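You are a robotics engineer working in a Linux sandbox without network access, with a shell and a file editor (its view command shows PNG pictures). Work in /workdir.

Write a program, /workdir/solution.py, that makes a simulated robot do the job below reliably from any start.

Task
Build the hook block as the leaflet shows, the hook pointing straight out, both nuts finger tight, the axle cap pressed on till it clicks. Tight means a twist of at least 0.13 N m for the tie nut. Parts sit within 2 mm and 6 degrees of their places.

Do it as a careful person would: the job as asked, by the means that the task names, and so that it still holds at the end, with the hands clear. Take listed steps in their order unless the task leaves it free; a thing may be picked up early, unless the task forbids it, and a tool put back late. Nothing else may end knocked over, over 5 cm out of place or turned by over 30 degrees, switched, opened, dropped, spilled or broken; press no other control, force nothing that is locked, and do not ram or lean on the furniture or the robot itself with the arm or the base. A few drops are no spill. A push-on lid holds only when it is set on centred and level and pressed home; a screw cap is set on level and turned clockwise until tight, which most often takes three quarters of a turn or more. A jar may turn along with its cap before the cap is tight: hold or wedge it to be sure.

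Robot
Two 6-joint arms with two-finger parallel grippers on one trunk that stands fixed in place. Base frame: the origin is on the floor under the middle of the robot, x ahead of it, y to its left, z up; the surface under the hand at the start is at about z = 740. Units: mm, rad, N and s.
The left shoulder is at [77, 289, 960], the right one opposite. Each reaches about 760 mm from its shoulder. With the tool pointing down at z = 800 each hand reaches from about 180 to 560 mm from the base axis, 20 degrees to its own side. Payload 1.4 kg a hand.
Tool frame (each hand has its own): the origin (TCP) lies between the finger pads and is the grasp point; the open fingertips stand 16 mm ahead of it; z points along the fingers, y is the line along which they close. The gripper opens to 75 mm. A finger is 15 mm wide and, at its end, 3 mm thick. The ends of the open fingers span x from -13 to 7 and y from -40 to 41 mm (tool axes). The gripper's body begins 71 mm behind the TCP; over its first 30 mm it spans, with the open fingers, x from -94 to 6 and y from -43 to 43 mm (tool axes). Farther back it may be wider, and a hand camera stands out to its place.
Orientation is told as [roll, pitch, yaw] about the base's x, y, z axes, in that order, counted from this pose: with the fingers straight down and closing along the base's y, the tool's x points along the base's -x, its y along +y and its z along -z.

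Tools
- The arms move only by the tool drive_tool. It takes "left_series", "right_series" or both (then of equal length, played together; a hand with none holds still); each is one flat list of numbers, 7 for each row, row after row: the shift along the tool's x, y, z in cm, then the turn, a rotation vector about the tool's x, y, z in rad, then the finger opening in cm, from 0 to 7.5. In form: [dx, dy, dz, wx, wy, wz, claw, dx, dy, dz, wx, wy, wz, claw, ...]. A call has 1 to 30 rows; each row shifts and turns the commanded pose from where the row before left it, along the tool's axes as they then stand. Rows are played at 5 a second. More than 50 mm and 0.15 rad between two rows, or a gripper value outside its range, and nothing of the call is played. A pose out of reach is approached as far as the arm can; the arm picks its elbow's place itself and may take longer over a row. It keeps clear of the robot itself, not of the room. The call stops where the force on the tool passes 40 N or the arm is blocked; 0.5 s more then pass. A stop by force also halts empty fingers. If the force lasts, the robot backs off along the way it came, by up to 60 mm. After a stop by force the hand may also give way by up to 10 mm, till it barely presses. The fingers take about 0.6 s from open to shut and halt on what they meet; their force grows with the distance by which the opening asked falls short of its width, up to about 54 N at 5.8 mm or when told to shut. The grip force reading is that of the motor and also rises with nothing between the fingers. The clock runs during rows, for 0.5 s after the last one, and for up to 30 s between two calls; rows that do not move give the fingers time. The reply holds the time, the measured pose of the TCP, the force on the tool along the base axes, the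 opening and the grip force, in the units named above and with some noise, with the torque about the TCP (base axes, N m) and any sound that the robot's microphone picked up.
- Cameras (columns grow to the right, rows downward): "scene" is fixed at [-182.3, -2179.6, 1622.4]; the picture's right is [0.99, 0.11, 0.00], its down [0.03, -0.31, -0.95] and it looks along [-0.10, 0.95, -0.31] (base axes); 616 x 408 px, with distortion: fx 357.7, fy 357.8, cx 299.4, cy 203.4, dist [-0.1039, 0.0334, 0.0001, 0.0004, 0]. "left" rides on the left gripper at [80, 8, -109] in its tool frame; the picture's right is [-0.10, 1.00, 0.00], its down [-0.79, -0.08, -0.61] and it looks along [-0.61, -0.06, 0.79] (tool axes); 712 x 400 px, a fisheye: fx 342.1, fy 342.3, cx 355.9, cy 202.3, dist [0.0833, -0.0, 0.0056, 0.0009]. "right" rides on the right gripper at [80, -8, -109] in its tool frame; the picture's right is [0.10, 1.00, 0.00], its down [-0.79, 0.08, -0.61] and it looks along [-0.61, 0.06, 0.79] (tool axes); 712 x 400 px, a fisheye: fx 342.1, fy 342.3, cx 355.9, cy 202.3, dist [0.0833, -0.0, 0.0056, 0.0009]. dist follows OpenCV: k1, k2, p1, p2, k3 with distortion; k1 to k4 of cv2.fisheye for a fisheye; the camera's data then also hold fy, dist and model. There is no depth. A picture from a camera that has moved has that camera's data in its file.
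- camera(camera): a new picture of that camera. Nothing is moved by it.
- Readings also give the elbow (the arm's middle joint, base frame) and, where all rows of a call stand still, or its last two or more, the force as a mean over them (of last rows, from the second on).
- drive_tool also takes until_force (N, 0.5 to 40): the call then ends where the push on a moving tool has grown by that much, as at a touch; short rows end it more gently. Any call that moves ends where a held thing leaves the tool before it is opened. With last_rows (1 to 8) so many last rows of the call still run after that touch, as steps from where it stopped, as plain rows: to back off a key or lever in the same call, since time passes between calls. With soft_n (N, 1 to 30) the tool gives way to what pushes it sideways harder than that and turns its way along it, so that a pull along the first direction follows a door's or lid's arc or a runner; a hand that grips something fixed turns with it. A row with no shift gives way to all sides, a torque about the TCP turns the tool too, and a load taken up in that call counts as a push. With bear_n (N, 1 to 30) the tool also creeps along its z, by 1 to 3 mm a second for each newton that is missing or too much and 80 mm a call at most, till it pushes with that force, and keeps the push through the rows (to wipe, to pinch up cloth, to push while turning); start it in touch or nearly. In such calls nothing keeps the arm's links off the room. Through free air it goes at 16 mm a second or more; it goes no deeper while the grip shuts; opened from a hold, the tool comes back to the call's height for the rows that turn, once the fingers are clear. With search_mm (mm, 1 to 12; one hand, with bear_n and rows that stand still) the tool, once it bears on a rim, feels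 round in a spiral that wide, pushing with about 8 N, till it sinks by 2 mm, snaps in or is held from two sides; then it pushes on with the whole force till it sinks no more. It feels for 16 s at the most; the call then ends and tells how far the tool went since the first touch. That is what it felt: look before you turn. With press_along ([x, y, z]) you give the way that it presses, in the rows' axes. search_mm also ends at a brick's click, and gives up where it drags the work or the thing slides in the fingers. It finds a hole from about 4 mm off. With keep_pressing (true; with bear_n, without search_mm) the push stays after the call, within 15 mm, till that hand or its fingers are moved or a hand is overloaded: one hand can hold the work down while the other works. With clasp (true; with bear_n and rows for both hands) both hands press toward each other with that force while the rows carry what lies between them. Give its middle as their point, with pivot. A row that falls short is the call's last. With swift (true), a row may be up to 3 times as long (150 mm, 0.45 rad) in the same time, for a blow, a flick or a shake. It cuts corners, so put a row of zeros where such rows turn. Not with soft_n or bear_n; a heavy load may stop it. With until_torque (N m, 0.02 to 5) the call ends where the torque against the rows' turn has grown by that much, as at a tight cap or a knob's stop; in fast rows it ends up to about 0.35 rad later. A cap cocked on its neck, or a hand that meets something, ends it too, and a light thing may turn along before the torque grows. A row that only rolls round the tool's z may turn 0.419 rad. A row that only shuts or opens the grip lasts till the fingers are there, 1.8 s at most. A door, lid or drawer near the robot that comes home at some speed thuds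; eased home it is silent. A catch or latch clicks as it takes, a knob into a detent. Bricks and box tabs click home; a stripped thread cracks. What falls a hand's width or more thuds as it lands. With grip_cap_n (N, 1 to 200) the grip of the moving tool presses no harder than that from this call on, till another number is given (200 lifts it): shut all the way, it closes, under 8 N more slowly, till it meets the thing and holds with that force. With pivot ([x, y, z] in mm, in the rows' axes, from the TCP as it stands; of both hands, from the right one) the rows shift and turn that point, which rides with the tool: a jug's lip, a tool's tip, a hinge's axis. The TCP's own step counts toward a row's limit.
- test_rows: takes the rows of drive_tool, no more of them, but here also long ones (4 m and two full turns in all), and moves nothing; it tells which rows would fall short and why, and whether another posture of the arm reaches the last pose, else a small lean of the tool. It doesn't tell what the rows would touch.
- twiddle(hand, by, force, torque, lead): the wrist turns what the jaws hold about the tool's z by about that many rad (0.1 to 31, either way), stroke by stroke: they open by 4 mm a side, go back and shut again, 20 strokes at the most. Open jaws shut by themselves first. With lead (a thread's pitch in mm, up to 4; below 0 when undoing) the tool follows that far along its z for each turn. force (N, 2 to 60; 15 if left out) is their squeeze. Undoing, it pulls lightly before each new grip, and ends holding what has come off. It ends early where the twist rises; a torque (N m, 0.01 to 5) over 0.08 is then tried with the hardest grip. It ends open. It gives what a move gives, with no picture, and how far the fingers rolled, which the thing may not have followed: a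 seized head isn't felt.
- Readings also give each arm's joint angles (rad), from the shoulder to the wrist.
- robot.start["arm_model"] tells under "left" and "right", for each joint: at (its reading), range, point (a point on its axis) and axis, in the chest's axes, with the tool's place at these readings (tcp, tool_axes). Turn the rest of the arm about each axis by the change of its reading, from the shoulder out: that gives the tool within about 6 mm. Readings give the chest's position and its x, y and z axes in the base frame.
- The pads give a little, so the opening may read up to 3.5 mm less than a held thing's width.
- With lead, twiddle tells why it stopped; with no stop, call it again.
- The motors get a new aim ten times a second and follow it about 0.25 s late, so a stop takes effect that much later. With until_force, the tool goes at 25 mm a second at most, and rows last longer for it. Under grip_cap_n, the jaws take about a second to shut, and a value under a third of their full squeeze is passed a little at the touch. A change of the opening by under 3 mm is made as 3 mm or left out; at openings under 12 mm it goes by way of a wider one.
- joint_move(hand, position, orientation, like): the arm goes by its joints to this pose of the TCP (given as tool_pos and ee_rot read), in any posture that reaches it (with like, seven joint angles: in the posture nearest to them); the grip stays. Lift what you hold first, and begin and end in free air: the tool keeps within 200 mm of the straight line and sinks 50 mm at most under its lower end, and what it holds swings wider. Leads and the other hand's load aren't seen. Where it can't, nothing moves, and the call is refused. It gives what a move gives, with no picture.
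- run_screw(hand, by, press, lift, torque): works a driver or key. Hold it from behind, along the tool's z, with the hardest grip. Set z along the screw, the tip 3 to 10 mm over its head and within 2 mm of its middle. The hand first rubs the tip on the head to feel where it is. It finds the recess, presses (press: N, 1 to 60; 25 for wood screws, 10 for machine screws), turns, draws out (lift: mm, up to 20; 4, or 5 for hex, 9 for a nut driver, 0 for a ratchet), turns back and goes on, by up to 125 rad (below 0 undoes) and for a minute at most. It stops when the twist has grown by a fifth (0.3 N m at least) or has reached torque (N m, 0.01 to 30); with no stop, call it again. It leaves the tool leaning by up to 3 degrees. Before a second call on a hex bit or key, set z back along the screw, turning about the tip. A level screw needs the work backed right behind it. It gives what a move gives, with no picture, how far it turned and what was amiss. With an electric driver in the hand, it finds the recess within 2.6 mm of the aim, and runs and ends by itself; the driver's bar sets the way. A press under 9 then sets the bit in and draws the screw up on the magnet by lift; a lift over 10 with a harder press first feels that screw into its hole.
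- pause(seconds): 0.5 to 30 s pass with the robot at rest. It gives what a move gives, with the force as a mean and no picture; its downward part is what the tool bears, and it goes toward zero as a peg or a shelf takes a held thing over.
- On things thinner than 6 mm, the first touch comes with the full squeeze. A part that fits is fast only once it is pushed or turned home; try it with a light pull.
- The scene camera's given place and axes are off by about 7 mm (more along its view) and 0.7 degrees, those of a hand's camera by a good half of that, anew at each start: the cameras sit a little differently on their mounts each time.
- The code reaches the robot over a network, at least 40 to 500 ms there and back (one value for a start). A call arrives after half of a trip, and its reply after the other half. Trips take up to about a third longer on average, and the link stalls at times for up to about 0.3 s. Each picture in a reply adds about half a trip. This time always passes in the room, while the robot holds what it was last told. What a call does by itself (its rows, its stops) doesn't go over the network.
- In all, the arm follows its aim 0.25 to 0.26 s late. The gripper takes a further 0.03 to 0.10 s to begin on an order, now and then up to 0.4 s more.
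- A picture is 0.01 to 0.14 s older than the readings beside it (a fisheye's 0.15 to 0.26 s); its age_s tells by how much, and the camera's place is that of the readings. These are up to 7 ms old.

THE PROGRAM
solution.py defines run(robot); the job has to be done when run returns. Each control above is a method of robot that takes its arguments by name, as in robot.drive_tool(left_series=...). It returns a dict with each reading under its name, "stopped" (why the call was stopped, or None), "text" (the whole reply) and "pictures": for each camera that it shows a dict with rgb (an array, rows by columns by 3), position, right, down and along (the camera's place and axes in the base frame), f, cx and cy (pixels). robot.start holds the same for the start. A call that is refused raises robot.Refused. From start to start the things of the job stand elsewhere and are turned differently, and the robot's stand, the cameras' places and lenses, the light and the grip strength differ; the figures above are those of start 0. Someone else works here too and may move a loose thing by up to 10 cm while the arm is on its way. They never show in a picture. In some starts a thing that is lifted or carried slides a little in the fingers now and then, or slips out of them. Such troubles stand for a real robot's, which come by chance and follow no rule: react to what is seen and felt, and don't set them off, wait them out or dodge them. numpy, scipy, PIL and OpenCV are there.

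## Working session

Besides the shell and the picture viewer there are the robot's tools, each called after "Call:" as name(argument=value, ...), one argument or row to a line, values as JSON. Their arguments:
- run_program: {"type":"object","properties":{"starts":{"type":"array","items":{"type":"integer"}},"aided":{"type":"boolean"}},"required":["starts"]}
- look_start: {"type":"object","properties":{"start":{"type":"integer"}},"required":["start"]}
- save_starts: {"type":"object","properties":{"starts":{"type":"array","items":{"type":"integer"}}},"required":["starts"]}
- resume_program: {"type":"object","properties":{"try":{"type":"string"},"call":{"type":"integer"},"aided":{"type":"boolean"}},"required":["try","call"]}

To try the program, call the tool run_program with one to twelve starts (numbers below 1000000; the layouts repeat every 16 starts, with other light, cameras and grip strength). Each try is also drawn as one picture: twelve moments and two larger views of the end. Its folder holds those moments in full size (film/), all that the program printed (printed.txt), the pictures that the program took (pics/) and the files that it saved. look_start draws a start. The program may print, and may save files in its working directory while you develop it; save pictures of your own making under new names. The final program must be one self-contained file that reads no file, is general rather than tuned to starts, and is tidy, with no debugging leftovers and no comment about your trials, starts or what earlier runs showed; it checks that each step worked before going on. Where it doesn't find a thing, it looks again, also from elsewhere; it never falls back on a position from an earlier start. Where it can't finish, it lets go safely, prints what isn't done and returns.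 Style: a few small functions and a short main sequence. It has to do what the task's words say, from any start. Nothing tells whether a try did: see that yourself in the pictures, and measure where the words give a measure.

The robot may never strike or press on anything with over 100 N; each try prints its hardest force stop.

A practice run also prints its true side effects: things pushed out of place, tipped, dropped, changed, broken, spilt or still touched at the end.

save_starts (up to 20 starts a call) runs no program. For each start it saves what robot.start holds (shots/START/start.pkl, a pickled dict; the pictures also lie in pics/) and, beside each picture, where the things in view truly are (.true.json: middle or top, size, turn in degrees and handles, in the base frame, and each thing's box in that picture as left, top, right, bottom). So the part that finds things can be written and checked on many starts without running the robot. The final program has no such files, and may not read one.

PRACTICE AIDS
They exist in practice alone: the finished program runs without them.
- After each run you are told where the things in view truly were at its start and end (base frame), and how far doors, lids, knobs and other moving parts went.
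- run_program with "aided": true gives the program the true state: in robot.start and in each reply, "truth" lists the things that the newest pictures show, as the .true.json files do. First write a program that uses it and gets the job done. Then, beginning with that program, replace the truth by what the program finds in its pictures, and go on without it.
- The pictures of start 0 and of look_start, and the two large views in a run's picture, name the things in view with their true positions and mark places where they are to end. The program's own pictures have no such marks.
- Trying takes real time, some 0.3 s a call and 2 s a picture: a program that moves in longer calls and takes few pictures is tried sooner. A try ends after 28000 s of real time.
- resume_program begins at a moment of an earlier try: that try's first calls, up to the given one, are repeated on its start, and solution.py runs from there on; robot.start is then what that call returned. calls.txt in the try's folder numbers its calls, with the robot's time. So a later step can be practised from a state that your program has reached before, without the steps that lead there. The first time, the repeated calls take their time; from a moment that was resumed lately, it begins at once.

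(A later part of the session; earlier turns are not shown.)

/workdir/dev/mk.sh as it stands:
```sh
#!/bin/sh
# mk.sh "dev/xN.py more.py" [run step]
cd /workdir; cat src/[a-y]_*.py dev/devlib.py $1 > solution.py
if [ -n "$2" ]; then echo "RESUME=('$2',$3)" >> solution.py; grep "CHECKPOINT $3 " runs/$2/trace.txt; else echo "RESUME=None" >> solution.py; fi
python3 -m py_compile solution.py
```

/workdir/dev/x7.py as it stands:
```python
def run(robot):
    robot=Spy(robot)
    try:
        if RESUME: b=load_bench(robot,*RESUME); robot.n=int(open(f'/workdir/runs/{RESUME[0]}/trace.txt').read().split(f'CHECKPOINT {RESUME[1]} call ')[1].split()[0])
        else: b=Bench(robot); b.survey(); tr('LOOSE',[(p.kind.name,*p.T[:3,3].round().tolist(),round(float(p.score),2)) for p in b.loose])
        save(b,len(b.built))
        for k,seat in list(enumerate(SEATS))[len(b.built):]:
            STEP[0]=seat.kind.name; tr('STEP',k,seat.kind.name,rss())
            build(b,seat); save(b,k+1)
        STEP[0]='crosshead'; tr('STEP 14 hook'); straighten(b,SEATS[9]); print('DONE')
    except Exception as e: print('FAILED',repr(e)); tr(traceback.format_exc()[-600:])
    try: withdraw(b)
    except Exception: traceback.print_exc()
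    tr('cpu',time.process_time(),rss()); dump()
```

```bash
cd /workdir && cat src/g_finding.py src/h_plan.py src/i_bench.py
```

```text
# ---------------------------------------------------------------- finding things

def colour_match(view, kind, poses, solids=()):
    """For each pose, the share of the kind's marks in sight that show their colour."""
    hits = count = 0
    for colour, points in kind.marks:
        points = points @ poses[:, :3, :3].swapaxes(1, 2) + poses[:, None, :3, 3]
        seen = view.shows(points.reshape(-1, 3), solids).reshape(len(poses), -1)
        hits += (colour(*view.sample(view.tint, view.project(points)).transpose(2, 0, 1)) * seen).mean(1)
        count += seen.mean(1)
    return hits / (count + .05 * len(kind.marks))


def match(view, kind, guess, doubt, solids=(), search=5):
    """A part of this kind fitted to a view."""
    T, edges, _ = view.fit(kind.outline, guess, doubt, solids, search)
    return Part(kind, T, edges * colour_match(view, kind, T[None], solids)[0], view)


def sightings(view, kind, solids):
    """What in a view might be a part of this kind."""
    colour, least, most, middle = kind.spot
    for pixel in view.spots(colour, least, most):
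        tries = []
        for way in kind.ways:
            poses = ROUND[:24 // len(kind.alike) if way[2, 2] == 1 else 24] @ way
            centres = poses[:, :3, :3] @ middle + poses[:, :3, 3]
            place = view.on_level(pixel, centres[0, 2])
            poses[:, :3, 3] += place - centres
            shares = colour_match(view, kind, poses)
            if shares.max() > .4 and view.shows(place[None], solids)[0]:
                tries += [match(view, kind, poses[k], kind.doubt(), solids) for k in np.argsort(-shares)[:2]]
        yield from sorted(tries, key=lambda part: -part.score)[:2]


def agreed(part, views, solids):
    """A sighting refined in the views that have it nearest. Its score is how well the best three match."""
    views = [view for view in views if view.shows(part.middle()[None], solids)[0]]
    T, doubt, scores = part.T, part.kind.doubt(), []
    for view in sorted(views, key=lambda view: (view is not part.view, norm(view.T[:3, 3] - part.middle())))[:5]:
        wider = doubt + spread(.01, .01, (norm(view.T[:3, 3] - part.middle()) / 220) ** 2, 1)
        fitted, edges, told = view.fit(part.kind.outline, T, wider, solids, 6)
        scores.append(edges * colour_match(view, part.kind, fitted[None], solids)[0])
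        if scores[-1] > .3:
            step, doubt = fuse(doubt, wider, gap(T, fitted), told)
            T = nudged(T, step)
    best = sorted(scores)[-3:]
    return Part(part.kind, T, sum(best) / (len(best) + .2), part.view)


def find_parts(views, solids, kinds=KINDS):
    """The parts that the views show, the surest first."""
    seen = [part for view in views for kind in kinds for part in sightings(view, kind, solids) if part.score > .3]
    tried = []
    for part in sorted(seen, key=lambda part: -part.score):
        if sum(other.same_as(part) for other in tried) < 3:
            tried.append(agreed(part, views, solids))
    found = []
    for part in sorted(tried, key=lambda part: -part.score):
        thick = [solid for other in found if WASHER not in (other.kind, part.kind) for solid in other.solids()]
        if part.score > .33 and not any(map(part.same_as, found)) and part.view.shows(part.middle()[None], thick)[0]:
            found.append(part)
    return found


def gone(part, views, solids):
    """Whether the views show a part's place, and none of them shows the part there."""
    points = carry(part.T, np.vstack([points for _, points in part.kind.marks]))
    scores = [match(view, part.kind, part.T, part.kind.doubt(), solids).score for view in views
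              if norm(view.T[:3, 3] - part.middle()) < 400 and view.shows(points, solids).mean() > .7]
    return bool(scores) and max(scores) < .25


def ground_share(views, colour):
    """For each cell of the ground, the share of the views that show it in this colour."""
    free = np.array([view.sample(view.free, view.ground) for view in views])
    hits = np.array([colour(*view.sample(view.tint, view.ground).transpose(2, 0, 1)) for view in views])
    return (hits * free).sum(0) / (free.sum(0) + .1)


def patches(cells, least):
    """The connected patches among some cells that are more than so wide, as points."""
    cells = cv2.morphologyEx(np.uint8(cells), cv2.MORPH_OPEN, np.ones((least // CELL,) * 2, np.uint8))
    count, labels = cv2.connectedComponents(cells)
    return [GROUND[labels == k] for k in range(1, count)]


def find_table(views):
    """For each cell of the ground, how far it is from the table's edge."""
    top = np.zeros(GROUND.shape[:2], np.uint8)
    cells = (max(patches(ground_share(views, bare) > .6, 12), key=len) - GROUND[0, 0])[:, 1::-1] / CELL
    cv2.fillConvexPoly(top[1:, 1:], cv2.convexHull(np.int32(cells) - 1), 1)
    return CELL * cv2.distanceTransform(top, cv2.DIST_L2, 5)


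def find_leaflet(views):
    """The standing leaflet as a solid, found from the line on which its front meets the table."""
    for points in patches((ground_share(views, grey) > .5) & (ground_share(views, white) > .3), 12):
        ys = np.unique(points[:, 1])
        foot = np.array([(points[points[:, 1] == y, 0].min(), y) for y in ys])
        dx, dy, x, y = cv2.fitLine(np.float32(foot), cv2.DIST_L1, 0, .01, .01)[:, 0]
        ends = ys[abs(foot[:, 0] - x - (ys - y) * dx / dy) < 10]
        if len(ends) * CELL > 250:
            front = pose((x + (ends.mean() - y) * dx / dy, ends.mean(), 0)) @ spin(-np.arctan(dx / dy))
            return [(front @ pose(turn=(0, .35, 0)) @ pose((60, 0, 0)), 60, max(np.ptp(ends) / 2, 210), 0, 282)]
    return []


def find_rests(views, solids):
    """The low rests on the table as solids."""
    cells = (ground_share(views, charcoal) > .3) & (ground_share(views, bare) < .15)
    for solid in solids:
        cells &= distance_to(solid, GROUND) > 3
    boxes = [long_axis(points) for points in patches(cells, 14)]
    return [(pose((*middle, 0)) @ spin(heading), width / 2, length / 2, 2, 16)
            for middle, heading, length, width in boxes if 55 < length < 240 and 25 < width < 90]


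# ---------------------------------------------------------------- planning

TABLE = (pose((0, 0, -52)), 2000, 2000, 0, 50)
HOVER = 55.0
RELAY = 6.0
WRIST, CAMERA = (-44, 0, -200, 1), (80, 0, -109, 1)


@functools.cache
def hand_points(openings):
    """Points on the underside of the hand, with the fingers at these openings."""
    slices = finger_slices()
    layers = [a + (b - a) * share for a, b in zip(slices, slices[1:]) for share in (0, .25, .5, .75)]
    finger = np.vstack([np.linspace(layer[k], layer[k + 2], int((layer[2, 0] - layer[0, 0]) / 10) + 2)
                        for layer in layers for k in (0, 1)])
    body = itertools.product(range(-94, 7, 10), range(-45, 46, 10), [-55])
    back = [(x, y, z) for x, z in ((-94, -100), (-130, -130), (-130, -200)) for y in (-45, 0, 45)]
    camera = [(x, y, z) for x, z in ((60, -92), (73, -94), (86, -98), (94, -112), (102, -126), (102, -145))
              for y in range(-26, 27, 13)]
    return np.vstack([(finger + (0, opening / 2, 0)) * (1, side, 1) for opening in openings for side in (1, -1)]
                     + [*body, *back, *camera])


def crowding(tools, openings, solids):
    """A cost for how near the hand is to the solids at each tool pose; endless where it would hit one."""
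    points = hand_points(openings) @ tools[:, :3, :3].swapaxes(1, 2) + tools[:, None, :3, 3] + (0, 0, 3)
    cost = np.zeros(len(tools))
    for solid in solids:
        near = distance_to(solid, tools[:, :3, 3]) < 150
        room = distance_to(solid, points[near]).min(1)
        cost[near] += np.where(room < 1.5, np.inf, 2 * np.exp(-room / 4))
    return cost


def strain(arm, tools):
    """A cost for how awkward each tool pose, and one above it, is for the arm; endless out of reach."""
    q, reached = arm.solve([tools, raised(tools, 40)])
    spare = np.minimum(q - arm.range[:, 0], arm.range[:, 1] - q)
    cost = (np.exp(-spare / .1).sum(-1) + np.exp((.9 - q[..., 2]) / .2) + np.exp((q[..., 2] - 2.5) / .07)).mean(0)
    for point, nearest in (WRIST, 265), (CAMERA, 178):
        cost += np.exp((nearest - (inv(arm.base) @ tools @ point)[:, 0]) / 15)
    cost += sum(10 * np.exp(-norm(q[0] - bad, axis=1) / .4) for bad in arm.failed)
    return np.where(reached.all(0), cost + 5 * (1 + tools[:, 2, 2]) + 5 * abs(tools[:, 2, 1]), np.inf)


def rate(arm, kind, poses, solids, held=False):
    """The cost of holding a part at each of these poses with each of its grips, or as it is held now."""
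    grips, widths = (inv(arm.held)[None], [arm.span]) if held else (kind.grips, kind.widths)
    tools = poses.reshape(-1, 1, 4, 4) @ grips
    near = norm(tools[..., :3, 3] - carry(arm.base, arm.points[1]), axis=2) < 800
    cost = np.where(near & (tools[..., 2, 2] < -.4), 0., np.inf)
    if np.isfinite(cost).any():
        cost[cost == 0] = strain(arm, tools[cost == 0])
    for k, width in enumerate(widths):
        possible = np.isfinite(cost[:, k])
        if possible.any():
            cost[possible, k] += crowding(tools[possible, k], (width - 2, width + kind.spare), [TABLE, *solids])
    return cost.reshape(poses.shape[:-2] + (-1,))


@dataclasses.dataclass
class Seat:
    """A part's place in the block, and the height at which it enters its shaft or hole."""
    kind: Kind
    y: float
    z: float
    mouth: float

    def pose(self):
        return pose((0, self.y, self.z))

    def holds(self, part):
        """Whether a part sits as deep and as level as it should; nuts and the cap are only set on."""
        slack = 3 if self.kind in (NUT, CAP) else 1
        return part.T[2, 3] < self.z + 1.7 * slack and norm(part.T[:2, 2]) < .06 * slack

    def releases(self):
        """The poses at which the part can be let go, and a cost for how far it then slides."""
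        heights = np.unique(np.maximum(self.mouth - np.array([7, 15, 28, 42, 70]), self.z))
        poses = np.concatenate([raised(self.pose(), z - self.z) @ self.kind.alike for z in heights])
        return poses, (poses[:, 2, 3] - self.z) / 25


@dataclasses.dataclass
class Move:
    """An arm takes a part, with its tool at part.T @ reach, and carries it by a grip to a goal."""
    cost: float
    arm: Arm
    part: Part
    reach: np.ndarray
    grip: int
    goal: np.ndarray
    seats: bool


def free_places(bench, kind, middle):
    """Poses in which a part can be set down on the table, the nearest to a point first, each with its like poses."""
    grid = np.mgrid[-160:180:40, -340:350:40, 0:1].reshape(3, -1).T
    grid = grid[norm(grid[:, :2] - middle[:2], axis=1).argsort()]
    turns = np.concatenate([ROUND[:24 // len(kind.alike):2] @ way for way in kind.ways[:kind.stands]])
    poses = (np.array([pose(place) for place in grid])[:, None] @ turns).reshape(-1, 4, 4)
    points = np.vstack([carry(T, rectangle(x, y, 0, z, ANY, 12)[:, :3]) for T, x, y, _, top in kind.bodies for z in (0, top)])
    points = (points @ poses[:, :3, :3].swapaxes(1, 2) + poses[:, None, :3, 3]) * (1, 1, 0)
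    room = np.min([distance_to(solid, points + (0, 0, solid[0][2, 3])).min(1) for solid in bench.solids()], axis=0)
    inland = View.sample(bench.inland, (points - GROUND[0, 0])[..., 1::-1] / CELL).min(1)
    return poses[(room > 12) & (inland > 20)][:18 * len(turns), None] @ kind.alike


def relays(bench, kind, puts):
    """Free places, and for each arm the cost of setting a part down there with each grip and going on from there."""
    places = free_places(bench, kind, carry(bench.arms[0].base, (380, 0, 0)))
    rates = {arm: rate(arm, kind, places, bench.solids()) for arm in bench.arms}
    carrying = {arm: puts[arm].min(0) for arm in bench.arms}
    for _ in range(3):
        onward = RELAY + np.min([(rates[arm].min(1) + carrying[arm]).min(1) for arm in bench.arms], axis=0)
        costs = {arm: (rates[arm] + onward[:, None, None]).reshape(-1, len(kind.grips)) for arm in bench.arms}
        carrying = {arm: np.minimum(carrying[arm], costs[arm].min(0)) for arm in bench.arms}
    return places.reshape(-1, 4, 4), costs


def plan(bench, seat):
    """The best next move towards filling a seat: straight there, or to a free place for a better grip."""
    kind, (goals, slides) = seat.kind, seat.releases()
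    puts = {arm: rate(arm, kind, goals, bench.solids(kind)) + slides[:, None] for arm in bench.arms}
    askew = abs(kind.holds[:, 2:3, 2]) < .999
    takes = {(arm, part): rate(arm, kind, part.T @ kind.holds, bench.solids(part)) + bench.awkward(arm, part) + askew
             for arm in bench.arms for part in bench.loose if part.kind is kind}

    def moves(goals, costs, seats):
        for (arm, part), take in takes.items():
            take = np.where(askew & seats, np.inf, take)
            total = take.min(0) + costs[arm]
            goal, grip = np.unravel_index(total.argmin(), total.shape)
            reach = kind.holds[take[:, grip].argmin()] @ kind.grips[grip]
            yield Move(total.min(), arm, part, reach, grip, goals[goal], seats)

    best = min(moves(goals, puts, True), key=lambda move: move.cost)
    if best.cost > RELAY + 2 + min(take.min() for take in takes.values()):
        best = min(best, *moves(*relays(bench, kind, puts), False), key=lambda move: move.cost)
    if not np.isfinite(best.cost):
        raise Trouble(f'the {kind.name} is out of reach')
    return best


def handiest(bench, costs_for, name):
    """Makes way for the arm with the least of some costs. Returns it and the index of that cost."""
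    costs = {arm: costs_for(arm) + .3 * (arm is not bench.busy) for arm in bench.arms}
    arm = min(costs, key=lambda arm: costs[arm].min())
    if not np.isfinite(costs[arm].min()):
        raise Trouble(f'{name} is out of reach')
    return bench.use(arm), costs[arm].argmin()


def best_goal(bench, arm, goals, costs=0):
    """The goal that is the easiest to reach, as the part now lies in the fingers."""
    costs = costs + rate(arm, arm.kind, goals, bench.solids(), held=True)[:, 0]
    if not np.isfinite(costs.min()):
        raise Trouble(f'the {arm.kind.name} lies badly in the fingers')
    return goals[costs.argmin()]
# ---------------------------------------------------------------- the bench

class Bench:
    """The two arms and what is known of the things on the table."""

    def __init__(self, robot):
        self.arms = [Arm(robot, 'right'), Arm(robot, 'left')]
        self.busy = self.arms[1]
        self.fixtures, self.built, self.loose, self.inland = [], [], [], None

    def survey(self):
        views = [view for arm in self.arms for view in calibrate(self.use(arm))]
        self.fixtures, self.inland = find_leaflet(views), find_table(views)
        self.notice(views)
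        self.fixtures += find_rests(views, self.solids())
        self.fixtures += [(raised(part.T, -part.T[2, 3]), 16, 75, 2, 13) for part in self.loose
                          if part.kind is CHEEK and part.T[2, 3] > 8]

    def use(self, arm):
        """Moves the other arm out of the way."""
        if self.busy is not arm:
            self.busy.park()
            self.busy = arm
        return arm

    def block(self, without=None):
        return JIG_SOLIDS + [solid for part in self.built if part is not without for solid in part.solids()]

    def solids(self, without=None):
        """Everything on the table, but for a part or a kind of parts."""
        others = [part for part in self.loose if without not in (part, part.kind)]
        return self.block(without) + self.fixtures + [solid for part in others for solid in part.solids()]

    def awkward(self, arm, part):
        """A cost for taking this part now: washers that lie on things go first, then parts close to the block."""
        raised_washers = [other for other in self.loose if other.kind is WASHER and other.T[2, 3] > 3]
        if part.kind is WASHER:
            cost = 5 * (len(raised_washers) > 0) * (part not in raised_washers)
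        else:
            cost = sum(20 * (distance_to(part.solids()[0], other.T[:3, 3]) < 19) for other in raised_washers)
        return cost + .3 * (arm is not self.busy) + min(3, norm(part.T[:2, 3] - (60, AXLE)) / 50)

    def notice(self, views, kinds=KINDS):
        """Brings the list of loose parts up to date with some views."""
        solids = self.block() + self.fixtures[:1]
        placed = [Part(CHEEK, pose((0, 0, 8))), *self.built]
        found = [part for part in find_parts(views, solids, kinds) if not any(map(part.same_as, placed))]
        kept = [part for part in self.loose if not any(map(part.same_as, found)) and not gone(part, views, solids)]
        ranked = sorted(found + kept, key=lambda part: -part.score)
        left = {kind: kind.count - sum(part.kind is kind for part in self.built) for kind in KINDS}
        self.loose = [part for kind in KINDS for part in [part for part in ranked if part.kind is kind][:left[kind]]]

    def missing(self, kind):
        return kind.count - sum(part.kind is kind for part in self.built + self.loose)

    def search(self, kind):
        """Looks over the table, from ever new places, until all parts of this kind are known, or at least one."""
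        for lift, yaw in (0, 0), (-60, .9), (-60, -.9):
            for arm in sorted(self.arms, key=lambda arm: arm is not self.busy):
                if not self.missing(kind):
                    return
                self.notice([self.use(arm).look() for _ in tour(self.use(arm), lift, yaw)])
            if any(part.kind is kind for part in self.loose):
                return
        raise Trouble(f'no {kind.name} was found')
```

```bash
cd /workdir && cat src/j_handling.py src/k_fastening.py src/y_steps.py src/z_main.py; cat dev/devlib.py; cat dev/summ.sh dev/step.sh
```

```text
# ---------------------------------------------------------------- handling

def locate(bench, arm, part, search):
    """Corrects a loose part's pose from a close look, unless something hides it."""
    kind, view, solids = part.kind, arm.look(), bench.solids(part)
    seen = match(view, kind, part.T, spread(max(.015, kind.wobble / 2), .1, 5, 2.5), solids, search)
    if seen.score > .25:
        part.T = seen.T
    elif view.shows(carry(part.T, kind.marks[0][1]), solids).mean() > .7:
        arm.failed.append(arm.q)
        bench.loose.remove(part)
        bench.notice([view], [kind])
        raise Trouble(f'the {kind.name} is no longer in its place')


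def reach_for(bench, arm, move):
    """Brings the open fingers round a part. Returns whether they stand on what it lies on."""
    arm.opening = OPEN
    arm.travel(raised(move.part.T @ move.reach, HOVER))
    locate(bench, arm, move.part, 16)
    arm.go(raised(move.part.T @ move.reach, 26), 2)
    locate(bench, arm, move.part, 6)
    arm.opening, tool = arm.span + move.part.kind.spare, move.part.T @ move.reach
    arm.go(raised(tool, 22))
    below = carry(raised(tool, -5), [(x, side * (arm.span / 2 + 2), TIP) for x in (-6, 4) for side in (1, -1)])
    standing = min(distance_to(solid, below).min() for solid in [TABLE, *bench.solids(move.part)]) < 0
    arm.drive([arm.as_read(raised(tool, 3 * standing))], 6)
    if standing:
        arm.press(3)
    return standing


def take(bench, move):
    """Grips a part, measures how it lies in the fingers and lifts it."""
    arm, part, kind = bench.use(move.arm), move.part, move.part.kind
    arm.span, arm.grip = kind.widths[move.grip], kind.grips[move.grip]
    standing = reach_for(bench, arm, move)
    tool = part.T @ move.reach
    if norm(gap(arm.tool(), tool)[3:]) < 8:
        arm.jaws(0, kind.force)
    arm.kind = kind
    if not arm.holds():
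        arm.failed.append(arm.q)
        let_go(arm)
        raise Trouble(f'the fingers missed the {kind.name}')
    offset = gap(arm.tool(), tool)[3:]
    flush = standing and abs(offset[2]) < 4 and abs(part.T[2, 2]) > .98
    guess = arm.tool() @ pose(offset * (1, 1, not flush) @ tool[:3, :3] * (1, 0, 1)) @ inv(arm.grip)
    T, arm.match, _ = arm.look().fit(kind.outline, guess, spread(.025, .04, 2.2, .35 if flush else 1.3), search=10)
    arm.held = arm.taken = inv(arm.tool()) @ (T if arm.match > .25 else guess)
    bench.loose.remove(part)
    arm.shift((0, 0, 30), 10)


def watch(bench, arm):
    """Looks at the jig and at the held part, which may have sunk or swung in the fingers. Returns whether it is seen."""
    if not arm.holds():
        raise Trouble(f'the {arm.kind.name} left the fingers')
    view, outline, sway = arm.look(), arm.kind.outline, arm.kind.sway
    arm.learn(view, arm.q, bench.block() + arm.kind.solids(arm.load()))
    tool, pads = view.T @ inv(arm.mount), pose((0, 0, TIP - 4))
    lever = np.eye(6)
    lever[3:, :3] = np.cross(np.eye(3), (tool @ arm.taken - tool @ pads)[:3, 3]).T
    firm = lever @ spread(sway, .04, .15 + 5 * sway, .6) @ lever.T
    loose = lever @ spread(sway, .04, arm.kind.play, 3) @ lever.T
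    T, seen, _ = view.fit(outline, tool @ arm.taken, firm, start=tool @ arm.held)
    swings = [pads @ pose(turn=k * sway * axis) @ inv(pads) for axis in np.eye(3)[:2] for k in range(-4, 5)]
    slid, better, _ = max((view.fit(outline, tool @ swing @ arm.taken, loose, search=22) for swing in swings),
                          key=lambda fit: fit[1])
    if better > max(.3, seen + (.08 if seen < .8 * arm.match else .2)):
        T, seen, arm.taken = slid, better, inv(tool) @ slid
    if seen > max(.2, .45 * arm.match):
        arm.held = inv(tool) @ T
        return True
    return False


def align(bench, arm, goal):
    """Brings the held part to a pose. Raises Trouble if it has swung far in the fingers."""
    for tries in range(8):
        watch(bench, arm)
        if norm(rotvec(arm.grip @ arm.held)) > .19:
            raise Trouble(f'the {arm.kind.name} lies badly in the fingers')
        miss = gap(arm.load(), goal)
        if norm(miss[3:5]) < .45 + .15 * tries and abs(miss[5]) < 2.5 and norm(miss[:3]) < .02 + .004 * tries:
            return
        arm.go(goal @ inv(arm.held), .4)


def let_go(arm):
    arm.jaws(arm.span + arm.kind.spare)
    arm.kind = None
    arm.rise()


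def set_down(bench, arm, wish=None):
    """Puts the held part down on a free place, the one wished for or else the easiest. The table sets it straight."""
    arm.held = inv(arm.grip)
    places = free_places(bench, arm.kind, arm.load()[:3, 3]).reshape(-1, 4, 4) if wish is None else wish[None]
    place = raised(best_goal(bench, arm, raised(places, 6)), -6)
    arm.travel(raised(place, 45) @ arm.grip)
    arm.drive([arm.as_read(raised(place, 6) @ arm.grip)], 8)
    arm.press(3)
    bench.loose.append(Part(arm.kind, place, .5))
    let_go(arm)


def enter(bench, arm, seat):
    """Lowers the held part onto its shaft or into its hole. Returns whether it is in."""
    for radius, depth in (.7, arm.load()[2, 3] - seat.mouth + 3), (1.3, 0):
        arm.stir(radius, depth)
        arm.shift((0, 0, -4 if depth else -2), 2)
        seen, T = watch(bench, arm), arm.load()
        if not seen or T[2, 2] < .96 or norm(T[:2, 3] - (0, seat.y)) > 5:
            break
        if T[2, 3] < seat.mouth - 3.3:
            return True
    return False


def insert(bench, arm, seat):
    """Takes the held part to its seat, lowers it as far as the fingers can follow and lets go.

    Distances along the camera's line of sight are the least sure, so further tries aim a little off along it.
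    """
    for bias in 0, 1.2, -1.2:
        goal = best_goal(bench, arm, *seat.releases())
        ahead = unit((goal @ inv(arm.held))[:3, 0] * (1, 1, 0))
        entry = pose(bias * ahead) @ raised(goal, seat.mouth - goal[2, 3])
        arm.travel(raised(entry, 20) @ inv(arm.held))
        align(bench, arm, raised(entry, 3.5))
        if enter(bench, arm, seat):
            arm.shift((0, 0, min(0, goal[2, 3] - arm.load()[2, 3])), 5, until_force=15)
            return let_go(arm)
        arm.rise()
    arm.failed.append(arm.q)
    raise Trouble(f'the {seat.kind.name} did not go on')


def recover(bench):
    """After trouble, sets down what the hand still holds. Returns whether the hand has lost a part."""
    arm = bench.busy
    arm.rise()
    if arm.holds():
        try:
            set_down(bench, arm)
        except Trouble:
            if arm.holds():
                raise
    lost, arm.kind = arm.kind is not None, None
    return lost


# ---------------------------------------------------------------- checking a seat

LEANS = [np.eye(4)] + [pose(turn=lean * T[:3, 0]) for T in ROUND[::3] for lean in (.14, .28)]


def on_shaft(view, seat, solids):
    """The part on a seat's shaft, at the height and with the lean that fit best."""
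    kind, leaning = seat.kind, seat.kind in (WASHER, SHEAVE, CHEEK)
    turns = LEANS if leaning else {NUT: ROUND[:4], CROSSHEAD: ROUND[range(-6, 7)]}.get(kind, ROUND[:1])
    heights = np.arange(0, seat.mouth - seat.z + 2, 3.6)
    poses = np.array([raised(seat.pose(), z) @ turn for z in heights for turn in turns])
    likely = colour_match(view, kind, poses, solids) - poses[:, 2, 3] / 500 + (poses[:, 2, 3] < seat.z + 12)
    doubt = spread(.06 if leaning else .01, .15, 1 if kind is SHEAVE else .25, 3)
    tries = [match(view, kind, poses[k], doubt, solids, 0) for k in np.argsort(-likely)[:4 * len(turns) + 24]]
    return max(tries, key=lambda part: part.score + .06 * seat.holds(part))


def inspect(bench, seat):
    """Looks at a seat, from other sides too if need be. Returns the part there, home or not, or else None."""
    arm = bench.busy
    arm.opening = OPEN
    for yaw in 0, .8, -.8:
        arm.travel(arm.drawn_in(hand_pose(0, seat.y, 140, yaw, .15) @ pose((15, 0, 0)))[0])
        view = arm.look()
        arm.learn(view, arm.q, bench.block() + seat.kind.solids(seat.pose()))
        part = on_shaft(view, seat, bench.block())
        if part.score > .27:
            return part
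    return None


def touch(bench, part, seat, opening):
    """Sets the fingertips, opened so far along its lean, on the top of a part in the block. Returns the arm."""
    lean, top = part.T[:3, 2] * (1, 1, 0), part.T[2, 3] + part.kind.top
    grips = np.array([grip(top + 4 + norm(lean) * opening / 2, tilt) for tilt in TILTS])
    tools = (pose((0, seat.y, 0)) @ ROUND[:, None] @ grips).reshape(-1, 4, 4)
    others = [solid for solid in bench.solids(part) if solid[0][2, 3] + solid[4] > top + 4]
    room = crowding(raised(tools, -12), (opening,), others) + 25 * norm(np.cross(tools[:, :3, 1], lean), axis=1)
    arm, best = handiest(bench, lambda arm: strain(arm, tools) + room, f'the top of the {part.kind.name}')
    tool, arm.opening = tools[best], opening
    arm.travel(raised(tool, max(20, STUD_TOP + TIP + 8 - tool[2, 3])))
    arm.learn(arm.look(), arm.q, bench.block() + part.solids())
    arm.go(tool, 1)
    arm.press(4, 12)
    return arm


def settle(bench, seat):
    """Checks that a part is on its seat, and pushes it home if it sticks. Returns it, or None if it is not there."""
    for force in 20, 26, 32, 32, None:
        part = inspect(bench, seat)
        if part is None or seat.holds(part):
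            return part
        if force:
            arm = touch(bench, part, seat, min(44, 1.6 * part.kind.bodies[0][1]))
            arm.press(force / 2, 10)
            arm.press(force, 10)
            arm.rise()
    raise Trouble(f'the {seat.kind.name} sticks above its seat')
# ---------------------------------------------------------------- nuts and cap

PITCH = 1.75
TWIST = .25


def plan_stroke(bench, nut):
    """The arm, the tool's first pose on the nut and the angle of the best clockwise stroke."""
    options = []
    for arm in bench.arms:
        costs = rate(arm, NUT, nut.T @ ROUND[::2], bench.solids(nut)) + (arm is not bench.busy)
        for flats in 1, 2, 3:
            worst = np.max([np.roll(costs, k, 0) for k in range(2 * flats + 1)], axis=0)[::2]
            flat, grip = np.unravel_index(worst.argmin(), worst.shape)
            reach = raised(NUT.alike[flat] @ NUT.grips[grip], 2.5)
            options.append((worst.min() - 3 * np.log(flats), arm, reach, flats * np.pi / 3))
    cost, *stroke = min(options, key=lambda option: option[0])
    if not np.isfinite(cost):
        raise Trouble('a nut is out of reach')
    return stroke


def straddle(bench, arm, nut, reach, lead):
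    """Opens the fingers, sets them round a nut and corrects its pose. Returns how far they fell short at first."""
    arm.opening, goal = 36, arm.as_read(nut.T @ reach)
    if norm(gap(arm.reading, goal)[3:]) > 20:
        arm.travel(raised(nut.T @ reach, 20))
        arm.go(nut.T @ reach, 1)
    else:
        halfway = nut.T @ spin((arm.solve(nut.T @ reach)[0] - arm.q)[5] / 2) @ reach
        arm.drive([arm.reading, arm.as_read(halfway), nudged(goal, lead)], 85, swift=True)
    short, view = gap(arm.reading, goal), arm.look()
    arm.learn(view, arm.q, bench.block())
    T, edges, _ = view.fit(NUT.outline, nut.T, spread(.02, .15, .7, 1), search=4)
    if edges > .25:
        nut.T = nudged(nut.T, gap(nut.T, T) * (0, 0, 1, 0, 0, 1))
    if norm(gap(arm.tool(), nut.T @ reach) * (15, 15, 15, 1, 1, .6)) > 1.8:
        arm.go(nut.T @ reach, 1.2)
    return short


def twist(arm, nut, angle, pace):
    """Grips the nut and turns it clockwise till it resists. Returns by how much it turned."""
    axis, first, arm.opening = nut.T[:3, 3], arm.tool(), 0
    way = arm.as_read(np.array([pose(axis - (0, 0, PITCH * turn / (2 * np.pi))) @ spin(-turn) @ pose(-axis) @ first
                                for turn in np.linspace(0, angle, int(angle / pace) + 2)]))
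    arm.drive(pose((arm.reading - way[0])[:3, 3]) @ way, 120, 1, swift=pace > .15, until_torque=TWIST, grip_cap_n=32)
    turned = -rotvec(arm.tool() @ inv(first) @ spin(angle / 2))[2] + angle / 2
    nut.T = raised(nut.T, -PITCH * turned / (2 * np.pi)) @ spin(-turned)
    return turned


def tighten(bench, nut):
    """Runs a nut down its stud, stroke by stroke, till it sits on the cheek and withstands two fresh strokes."""
    lead, stalls = np.zeros(6), 0
    for _ in range(70):
        arm, reach, angle = plan_stroke(bench, nut)
        lead = (.9 * lead + .6 * straddle(bench, bench.use(arm), nut, reach, lead)).clip(-3, 3)
        left = nut.T[2, 3] - BLOCK_TOP
        if left > 8.5:
            arm.jaws(0, 32)
            arm.press(3)
        turned = twist(arm, nut, angle, .25 if left > 2.2 else .1)
        if arm.width < 15:
            raise Trouble('a nut is no longer on its stud')
        stalls = stalls + 1 if arm.reply['stopped'] and turned < .35 and left < 1.8 else 0
        if stalls == 2:
            arm.jaws(36)
            return arm.rise()
    raise Trouble('a nut did not get tight')


def snap_on(bench, cap, seat):
    """Presses on the cap with shut fingers, ever harder, till it clicks."""
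    arm = touch(bench, cap, seat, 0)
    for force in 8, 14, 20, 26, 32:
        arm.press(force, 10)
        if any(hand.clicked for hand in bench.arms):
            return arm.rise()
    raise Trouble('the axle cap did not click')


def straighten(bench, seat):
    """Checks that the hook points straight out, and swings it there if it does not."""
    bench.built = [part for part in bench.built if part.kind is not CROSSHEAD]
    for _ in range(4):
        hook = inspect(bench, seat)
        if hook is None:
            break
        if abs(rotvec(hook.T)[2]) < .055:
            return
        way = np.array([seat.pose() @ spin(yaw) for yaw in np.linspace(rotvec(hook.T)[2], 0, 8)])
        arm, grip = handiest(bench, lambda arm: rate(arm, HOOK_END, way, bench.solids()).max(0), 'the hook')
        tools, arm.opening = way @ HOOK_END.grips[grip], OPEN
        arm.travel(raised(tools[0], 30))
        arm.go(tools[0], 1)
        arm.jaws(0, 15)
        arm.drive(arm.as_read(tools[1:]), 10)
        arm.jaws(OPEN)
        arm.rise()
    raise Trouble('the hook was not seen to point straight out')


# ---------------------------------------------------------------- the job

SEATS = [Seat(WASHER, AXLE, 16, AXLE_TOP), Seat(BUSH, AXLE, 19, AXLE_TOP), Seat(SHEAVE, AXLE, 19, AXLE_TOP),
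         Seat(WASHER, AXLE, 35, AXLE_TOP), Seat(BUSH, AXLE, 38, AXLE_TOP), Seat(SHEAVE, AXLE, 38, AXLE_TOP),
         Seat(WASHER, AXLE, 54, AXLE_TOP), *(Seat(SPACER, y, 16, STUD_TOP) for y in STUDS),
         Seat(CROSSHEAD, HOOK_HOLE, 8.5, CHEEK_TOP), Seat(CHEEK, 0, 58, STUD_TOP),
         *(Seat(NUT, y, 76, STUD_TOP) for y in STUDS), Seat(CAP, AXLE, 67.5, AXLE_TOP)]


def fetch(bench, seat):
    """Takes a part to its seat, or a step nearer. Returns whether it may now be there."""
    move = plan(bench, seat)
    try:
        take(bench, move)
        if move.seats:
            insert(bench, move.arm, seat)
        else:
            set_down(bench, move.arm, move.goal)
        return move.seats
    except Trouble:
        return recover(bench)


def fill(bench, seat):
    """Fetches parts for a seat till one is seen to sit there. Returns it."""
    for _ in range(12):
        bench.search(seat.kind)
        part = fetch(bench, seat) and settle(bench, seat)
        if part:
            return part
    raise Trouble(f'the {seat.kind.name} could not be put in its place')


def build(bench, seat):
    """One step of the leaflet."""
    for arm in bench.arms:
        arm.clicked = False
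    part = fill(bench, seat)
    part.T = seat.pose() @ spin(rotvec(part.T)[2])
    bench.built.append(part)
    if seat.kind is NUT:
        tighten(bench, part)
    if seat.kind is CAP:
        snap_on(bench, part, seat)


def withdraw(bench):
    """Sets down what the hand may still hold, and takes the hand clear of the work."""
    arm = bench.busy
    if arm.kind is None:
        arm.jaws(max(arm.opening, arm.width + 14) if arm.width < 60 else OPEN)
    with contextlib.suppress(Trouble):
        recover(bench)
    if arm.holds():
        for _ in range(3):
            arm.press(3, 30)
        let_go(arm)
    with contextlib.suppress(Trouble):
        arm.park()


def run(robot):
    bench, left = Bench(robot), list(SEATS)
    try:
        bench.survey()
        while left:
            build(bench, left[0])
            left.pop(0)
        straighten(bench, next(seat for seat in SEATS if seat.kind is CROSSHEAD))
        print('The hook block is built.')
    except (Trouble, robot.Refused) as trouble:
        print(f'Stopped: {trouble}. Not done:', ', '.join([seat.kind.name for seat in left] + ['hook straight out']))
    withdraw(bench)
# ---- dev only
import sys, pickle, os, time, traceback, base64
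np.set_printoptions(linewidth=200,suppress=True,precision=2)
DEG=np.array([57.3,57.3,57.3,1,1,1])
LOG=[]
class Spy:
    def __init__(s,robot): s.r=robot; s.start=robot.start; s.Refused=robot.Refused; s.n=0; s.truth=robot.start.get('truth'); s.npic=0
    def __getattr__(s,name):
        f=getattr(s.r,name)
        def call(**kw):
            rep=f(**kw); s.n+=1
            if 'truth' in rep: s.truth=rep['truth']
            if name=='camera': s.npic+=1
            if any('leant' in k for k in rep): tr('EVENT #%d'%s.n,[k for k in rep if 'leant' in k])
            if rep.get('heard') or 'left the tool' in str(rep.get('stopped')): tr('EVENT #%d'%s.n,rep.get('heard'),str(rep.get('stopped'))[:70])
            LOG.append(('call',s.n,name,kw,{k:v for k,v in rep.items() if k!='pictures'}))
            return rep
        return call
_view=Arm.view
class Rec: pass
def _v(self,picture,tool,width):
    v=_view(self,picture,tool,width); r=v.rec=Rec(); r.picture=dict(picture,rgb=cv2.imencode('.png',picture['rgb'])[1])
    r.side=self.side; r.tool=tool; r.width=width; r.n=self.robot.n; r.truth=self.robot.truth; r.mount=self.mount; r.T0=v.T0=v.T.copy(); r.T=v.T; r.item=None; r.tag=sys._getframe(2).f_code.co_name+' '+STEP[0]
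    VIEWS.append(r); return v
VIEWS=[]; Arm.view=_v
def dump(): pickle.dump((LOG,[r.__dict__ for r in VIEWS]),open('log.pkl','wb'))
def arm_state(a): return {k:v for k,v in a.__dict__.items() if k not in('robot','reply','kind')}
def true_of(robot,name,J):
    return [np.array(t['centre'])-J for t in robot.truth if t['name']==name]
def st(a,tag):
    r=a.reply; h=a.side
    print(tag,'tip',carry(a.tool(),(0,0,16)),'F',r[h+'_ft_force'],'M',r[h+'_wrist_torque'],'w',a.width,'g',r[h+'_finger_force'],(r['stopped'] or '')[28:90],r['time'],'#',a.robot.n)
def restore(robot,fn):
    arms=[]
    for s in pickle.load(open(fn,'rb')):
        a=Arm.__new__(Arm); a.__dict__.update(s); a.robot=robot; a.reply=robot.start
        if a.side+'_tool_pos' in robot.start: a.take(robot.start)
        arms.append(a)
    return arms

STEP=['']; TR=open('trace.txt','w')
def tr(*a): print(*a,file=TR,flush=True)
def st(a,tag):
    r=a.reply; h=a.side
    tr(' ',tag,'#%d'%a.robot.n,'tip',carry(a.tool(),(0,0,16)).round(1),'load',a.load()[:3,3].round(1),'F',r[h+'_ft_force'],'w',a.width,(r['stopped'] or '')[28:90],r.get('heard',''))
def save(b,k):
    P=lambda L:[(KINDS.index(p.kind),p.T,p.score) for p in L]
    pickle.dump(([arm_state(a) for a in b.arms],b.arms.index(b.busy),b.fixtures,P(b.built),P(b.loose)),open(f'bench_{k}.pkl','wb')); tr('CHECKPOINT',k,'call',b.busy.robot.n)
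def load_bench(robot,run,k):
    A,busy,F,B,L=pickle.load(open(f'/workdir/runs/{run}/bench_{k}.pkl','rb')); b=Bench.__new__(Bench); b.arms=[]
    for s in A:
        a=Arm.__new__(Arm); a.failed=[]; a.clicked=False; a.kind=None; a.hue=np.array([180.,150,113]); a.__dict__.update(s); a.robot=robot; a.reply=robot.start; b.arms.append(a)
        if a.side+'_tool_pos' in robot.start: a.take(robot.start)
    P=lambda L:[Part(KINDS[k],T,s) for k,T,s in L]
    b.inland=np.float32(GROUND[...,0]+210); b.busy=b.arms[busy]; b.fixtures=F; b.built=P(B); b.loose=P(L); return b
def wrap(owner,name,after):
    f=owner[name] if isinstance(owner,dict) else getattr(owner,name)
    def g(*a,**k):
        r=f(*a,**k); after(r,*a,**k); return r
    if isinstance(owner,dict): owner[name]=g
    else: setattr(owner,name,g)
G=globals(); JIG=[None]
def truths(robot,kind):
    for t in robot.truth or []:
        if t['name']=='studded cheek': JIG[0]=np.array([*t['centre'][:2],740.])
    if JIG[0] is None or not robot.truth: return []
    key=kind.name.split()[-1]
    return [(np.array(t['centre'])-JIG[0],t['tilt'],t['yaw']) for t in robot.truth if (t['name'].split()[-1]==key or t['name'].split()[0]==key in('crosshead','spacer')) and t['name']!='studded cheek']
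def nearest_truth(robot,kind,T):
    c=carry(T,(-1.8,-40,28) if kind is CROSSHEAD else (0,0,kind.bodies[0][4]/2)); L=truths(robot,kind)
    if not L: return ''
    p,tilt,yaw=min(L,key=lambda t:norm(t[0]-c)); return 'true-est %s tilt %d/%.0f'%((p-c).round(1),tilt,np.degrees(np.arccos(T[2,2].clip(-1,1))))
for name in('shift','press','jaws','stir'): wrap(Arm,name,lambda r,a,*x,name=name,**k:st(a,name+str(np.round(x[0],1))))
wrap(Arm,'learn',lambda r,a,v,*x:setattr(v.rec,'T',v.T) or STEP[0] and setattr(a,'last','jig %.2f %s'%(r,gap(v.T0,v.T)[3:].round(1))))
wrap(G,'plan',lambda m,b,s:tr(' plan',m.arm.side,'%.1f'%m.cost,'at',m.part.T[:3,3].round(),'tilts %.2f %.2f'%(np.arccos(-(m.part.T@m.reach)[2,2].clip(-1,1)),np.arccos(-(m.goal@m.part.kind.grips[m.grip])[2,2].clip(-1,1))),'goal',m.goal[:3,3].round(),'seats' if m.seats else 'RELAY'))
wrap(G,'locate',lambda r,b,a,p,s:(setattr(VIEWS[-1],'item',(KINDS.index(p.kind),p.T)),tr('  locate #%d'%a.robot.n,p.T[:3,3].round(1),nearest_truth(a.robot,p.kind,p.T))))
def _watched(ok,b,a):
    T=a.load(); VIEWS[-1].item=(KINDS.index(a.kind),T); VIEWS[-1].tag=sys._getframe(2).f_code.co_name+' '+STEP[0]; slid=a.taken is not a.__dict__.get('was'); a.was=a.taken
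    tr('  watch #%d'%a.robot.n,a.__dict__.pop('last',''),'at',T[:3,3].round(1),'lean',(T[:2,2]*57.3).round(1),'moved',(gap(a.first,a.held)*DEG).round().astype(int),'SLID' if slid else '','' if ok else 'UNSEEN',nearest_truth(a.robot,a.kind,T))
wrap(G,'watch',_watched)
def _took(r,b,m):
    a=m.arm; a.was=a.first=a.taken; v=VIEWS[-1]; T=v.tool@a.held; v.item=(KINDS.index(a.kind),T); v.grip=a.grip; v.held=a.held
    tr('  took #%d %.2f'%(v.n,a.match),'off',(gap(inv(a.grip),a.held)*DEG).round(1),'w',a.width,nearest_truth(a.robot,a.kind,T))
wrap(G,'take',_took)
wrap(G,'inspect',lambda p,b,s:(setattr(VIEWS[-1],'item',(KINDS.index(p.kind),p.T)),tr('  inspect #%d %.2f'%(b.busy.robot.n,p.score),(p.T[:3,3]-s.pose()[:3,3]).round(1),'lean',(p.T[:2,2]*57.3).round(1),'yaw %.1f'%(rotvec(p.T)[2]*57.3),nearest_truth(b.busy.robot,p.kind,s.pose()))) if p else tr('  inspect NONE'))
wrap(G,'straddle',lambda r,b,a,n,reach,lead:tr('  straddle #%d'%a.robot.n,'short',(r*DEG).round(1),'miss',(gap(a.tool(),n.T@reach)*DEG).round(1),a.__dict__.pop('last',''),a.reply['time']))
wrap(G,'twist',lambda r,a,n,ang,pace:(setattr(VIEWS[-1],'item',(6,n.T@spin(r))),tr('  twist #%d %.2f/%.2f z %.1f'%(a.robot.n,r,ang,n.T[2,3]),a.side,'tilt %.2f'%np.arccos(-a.tool()[2,2].clip(-1,1)),'q6 %.2f'%a.q[5],a.reply[a.side+'_ft_force'],a.width,'STOP' if a.reply['stopped'] else '',nearest_truth(a.robot,NUT,n.T))))
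wrap(Bench,'notice',lambda r,b,V,kinds=KINDS:STEP[0] and tr('  notice',len(V),[(p.kind.name,*p.T[:3,3].round().tolist(),round(float(p.score),2)) for p in b.loose if p.kind.name==STEP[0]]))
def _ti(self,*a): Exception.__init__(self,*a); tr('TROUBLE',*a)
Trouble.__init__=_ti
#!/bin/sh
# summ.sh NNN : one compact line per step
cd /workdir; for r in runs/$1_start*; do echo "== $r"; python3 - $r <<'P'
import sys,re
out=''
for l in open(sys.argv[1]+'/trace.txt'):
    w=l.split()
    if not w: continue
    if w[0]=='STEP': out+=' | %s%s:'%(w[1],(w[2] if w[2]not in('drilled','axle') else w[3])[:3])
    elif w[0]=='plan': out+=' '+w[1][0].upper()+str(round(float(w[2])))+('' if w[-1]=='seats' else '-relay')
    elif w[0]=='inspect': out+=' i'+('NONE' if w[1]=='NONE' else w[2][1:]+'(%.0f)'%float(re.search(r'\[(.*?)\]',l)[1].split()[2]))
    elif w[0]=='TROUBLE': out+=' !!'+' '.join(w[1:])+'!!'
    elif w[0]=='EVENT': out+=' <'+' '.join(w[1:])[:60]+'>'
    elif w[0]=='twist': out+='*' if 'STOP' in l else '.'
    elif w[0]=='notice': out+=' n'+w[1]
    elif w[0]=='cpu': out+=' '+l.strip()
    elif 'Error' in l: out+=' '+l.strip()
    elif w[0]=='watch': out+='s'*('SLID' in l)+'u'*('UNSEEN' in l)
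    elif w[0].startswith('stir'): out+='@'
print(out)
P
done
#!/bin/sh
# step.sh RUN STEP [pattern]
awk -v k=$2 '/^STEP/{on=($2==k)} on' /workdir/runs/$1/trace.txt | grep -E "${3:-.}" | sed -E 's/ +/ /g; s/\[ /[/g; s/ \]/]/g' | cut -c1-${4:-170}
```

```bash
cd /workdir && sh dev/mk.sh "dev/x7.py dev/notight.py" && tail -2 solution.py && df -h /workdir | tail -1 && du -sh runs && free -m
```

```text
def tighten(bench,nut): pass
RESUME=None
/dev/vda        252G  6.1G   76G   8% /
4.0G	runs
               total        used        free      shared  buff/cache   available
Mem:            3984         308        3753          13          94        3676
Swap:              0           0           0
```

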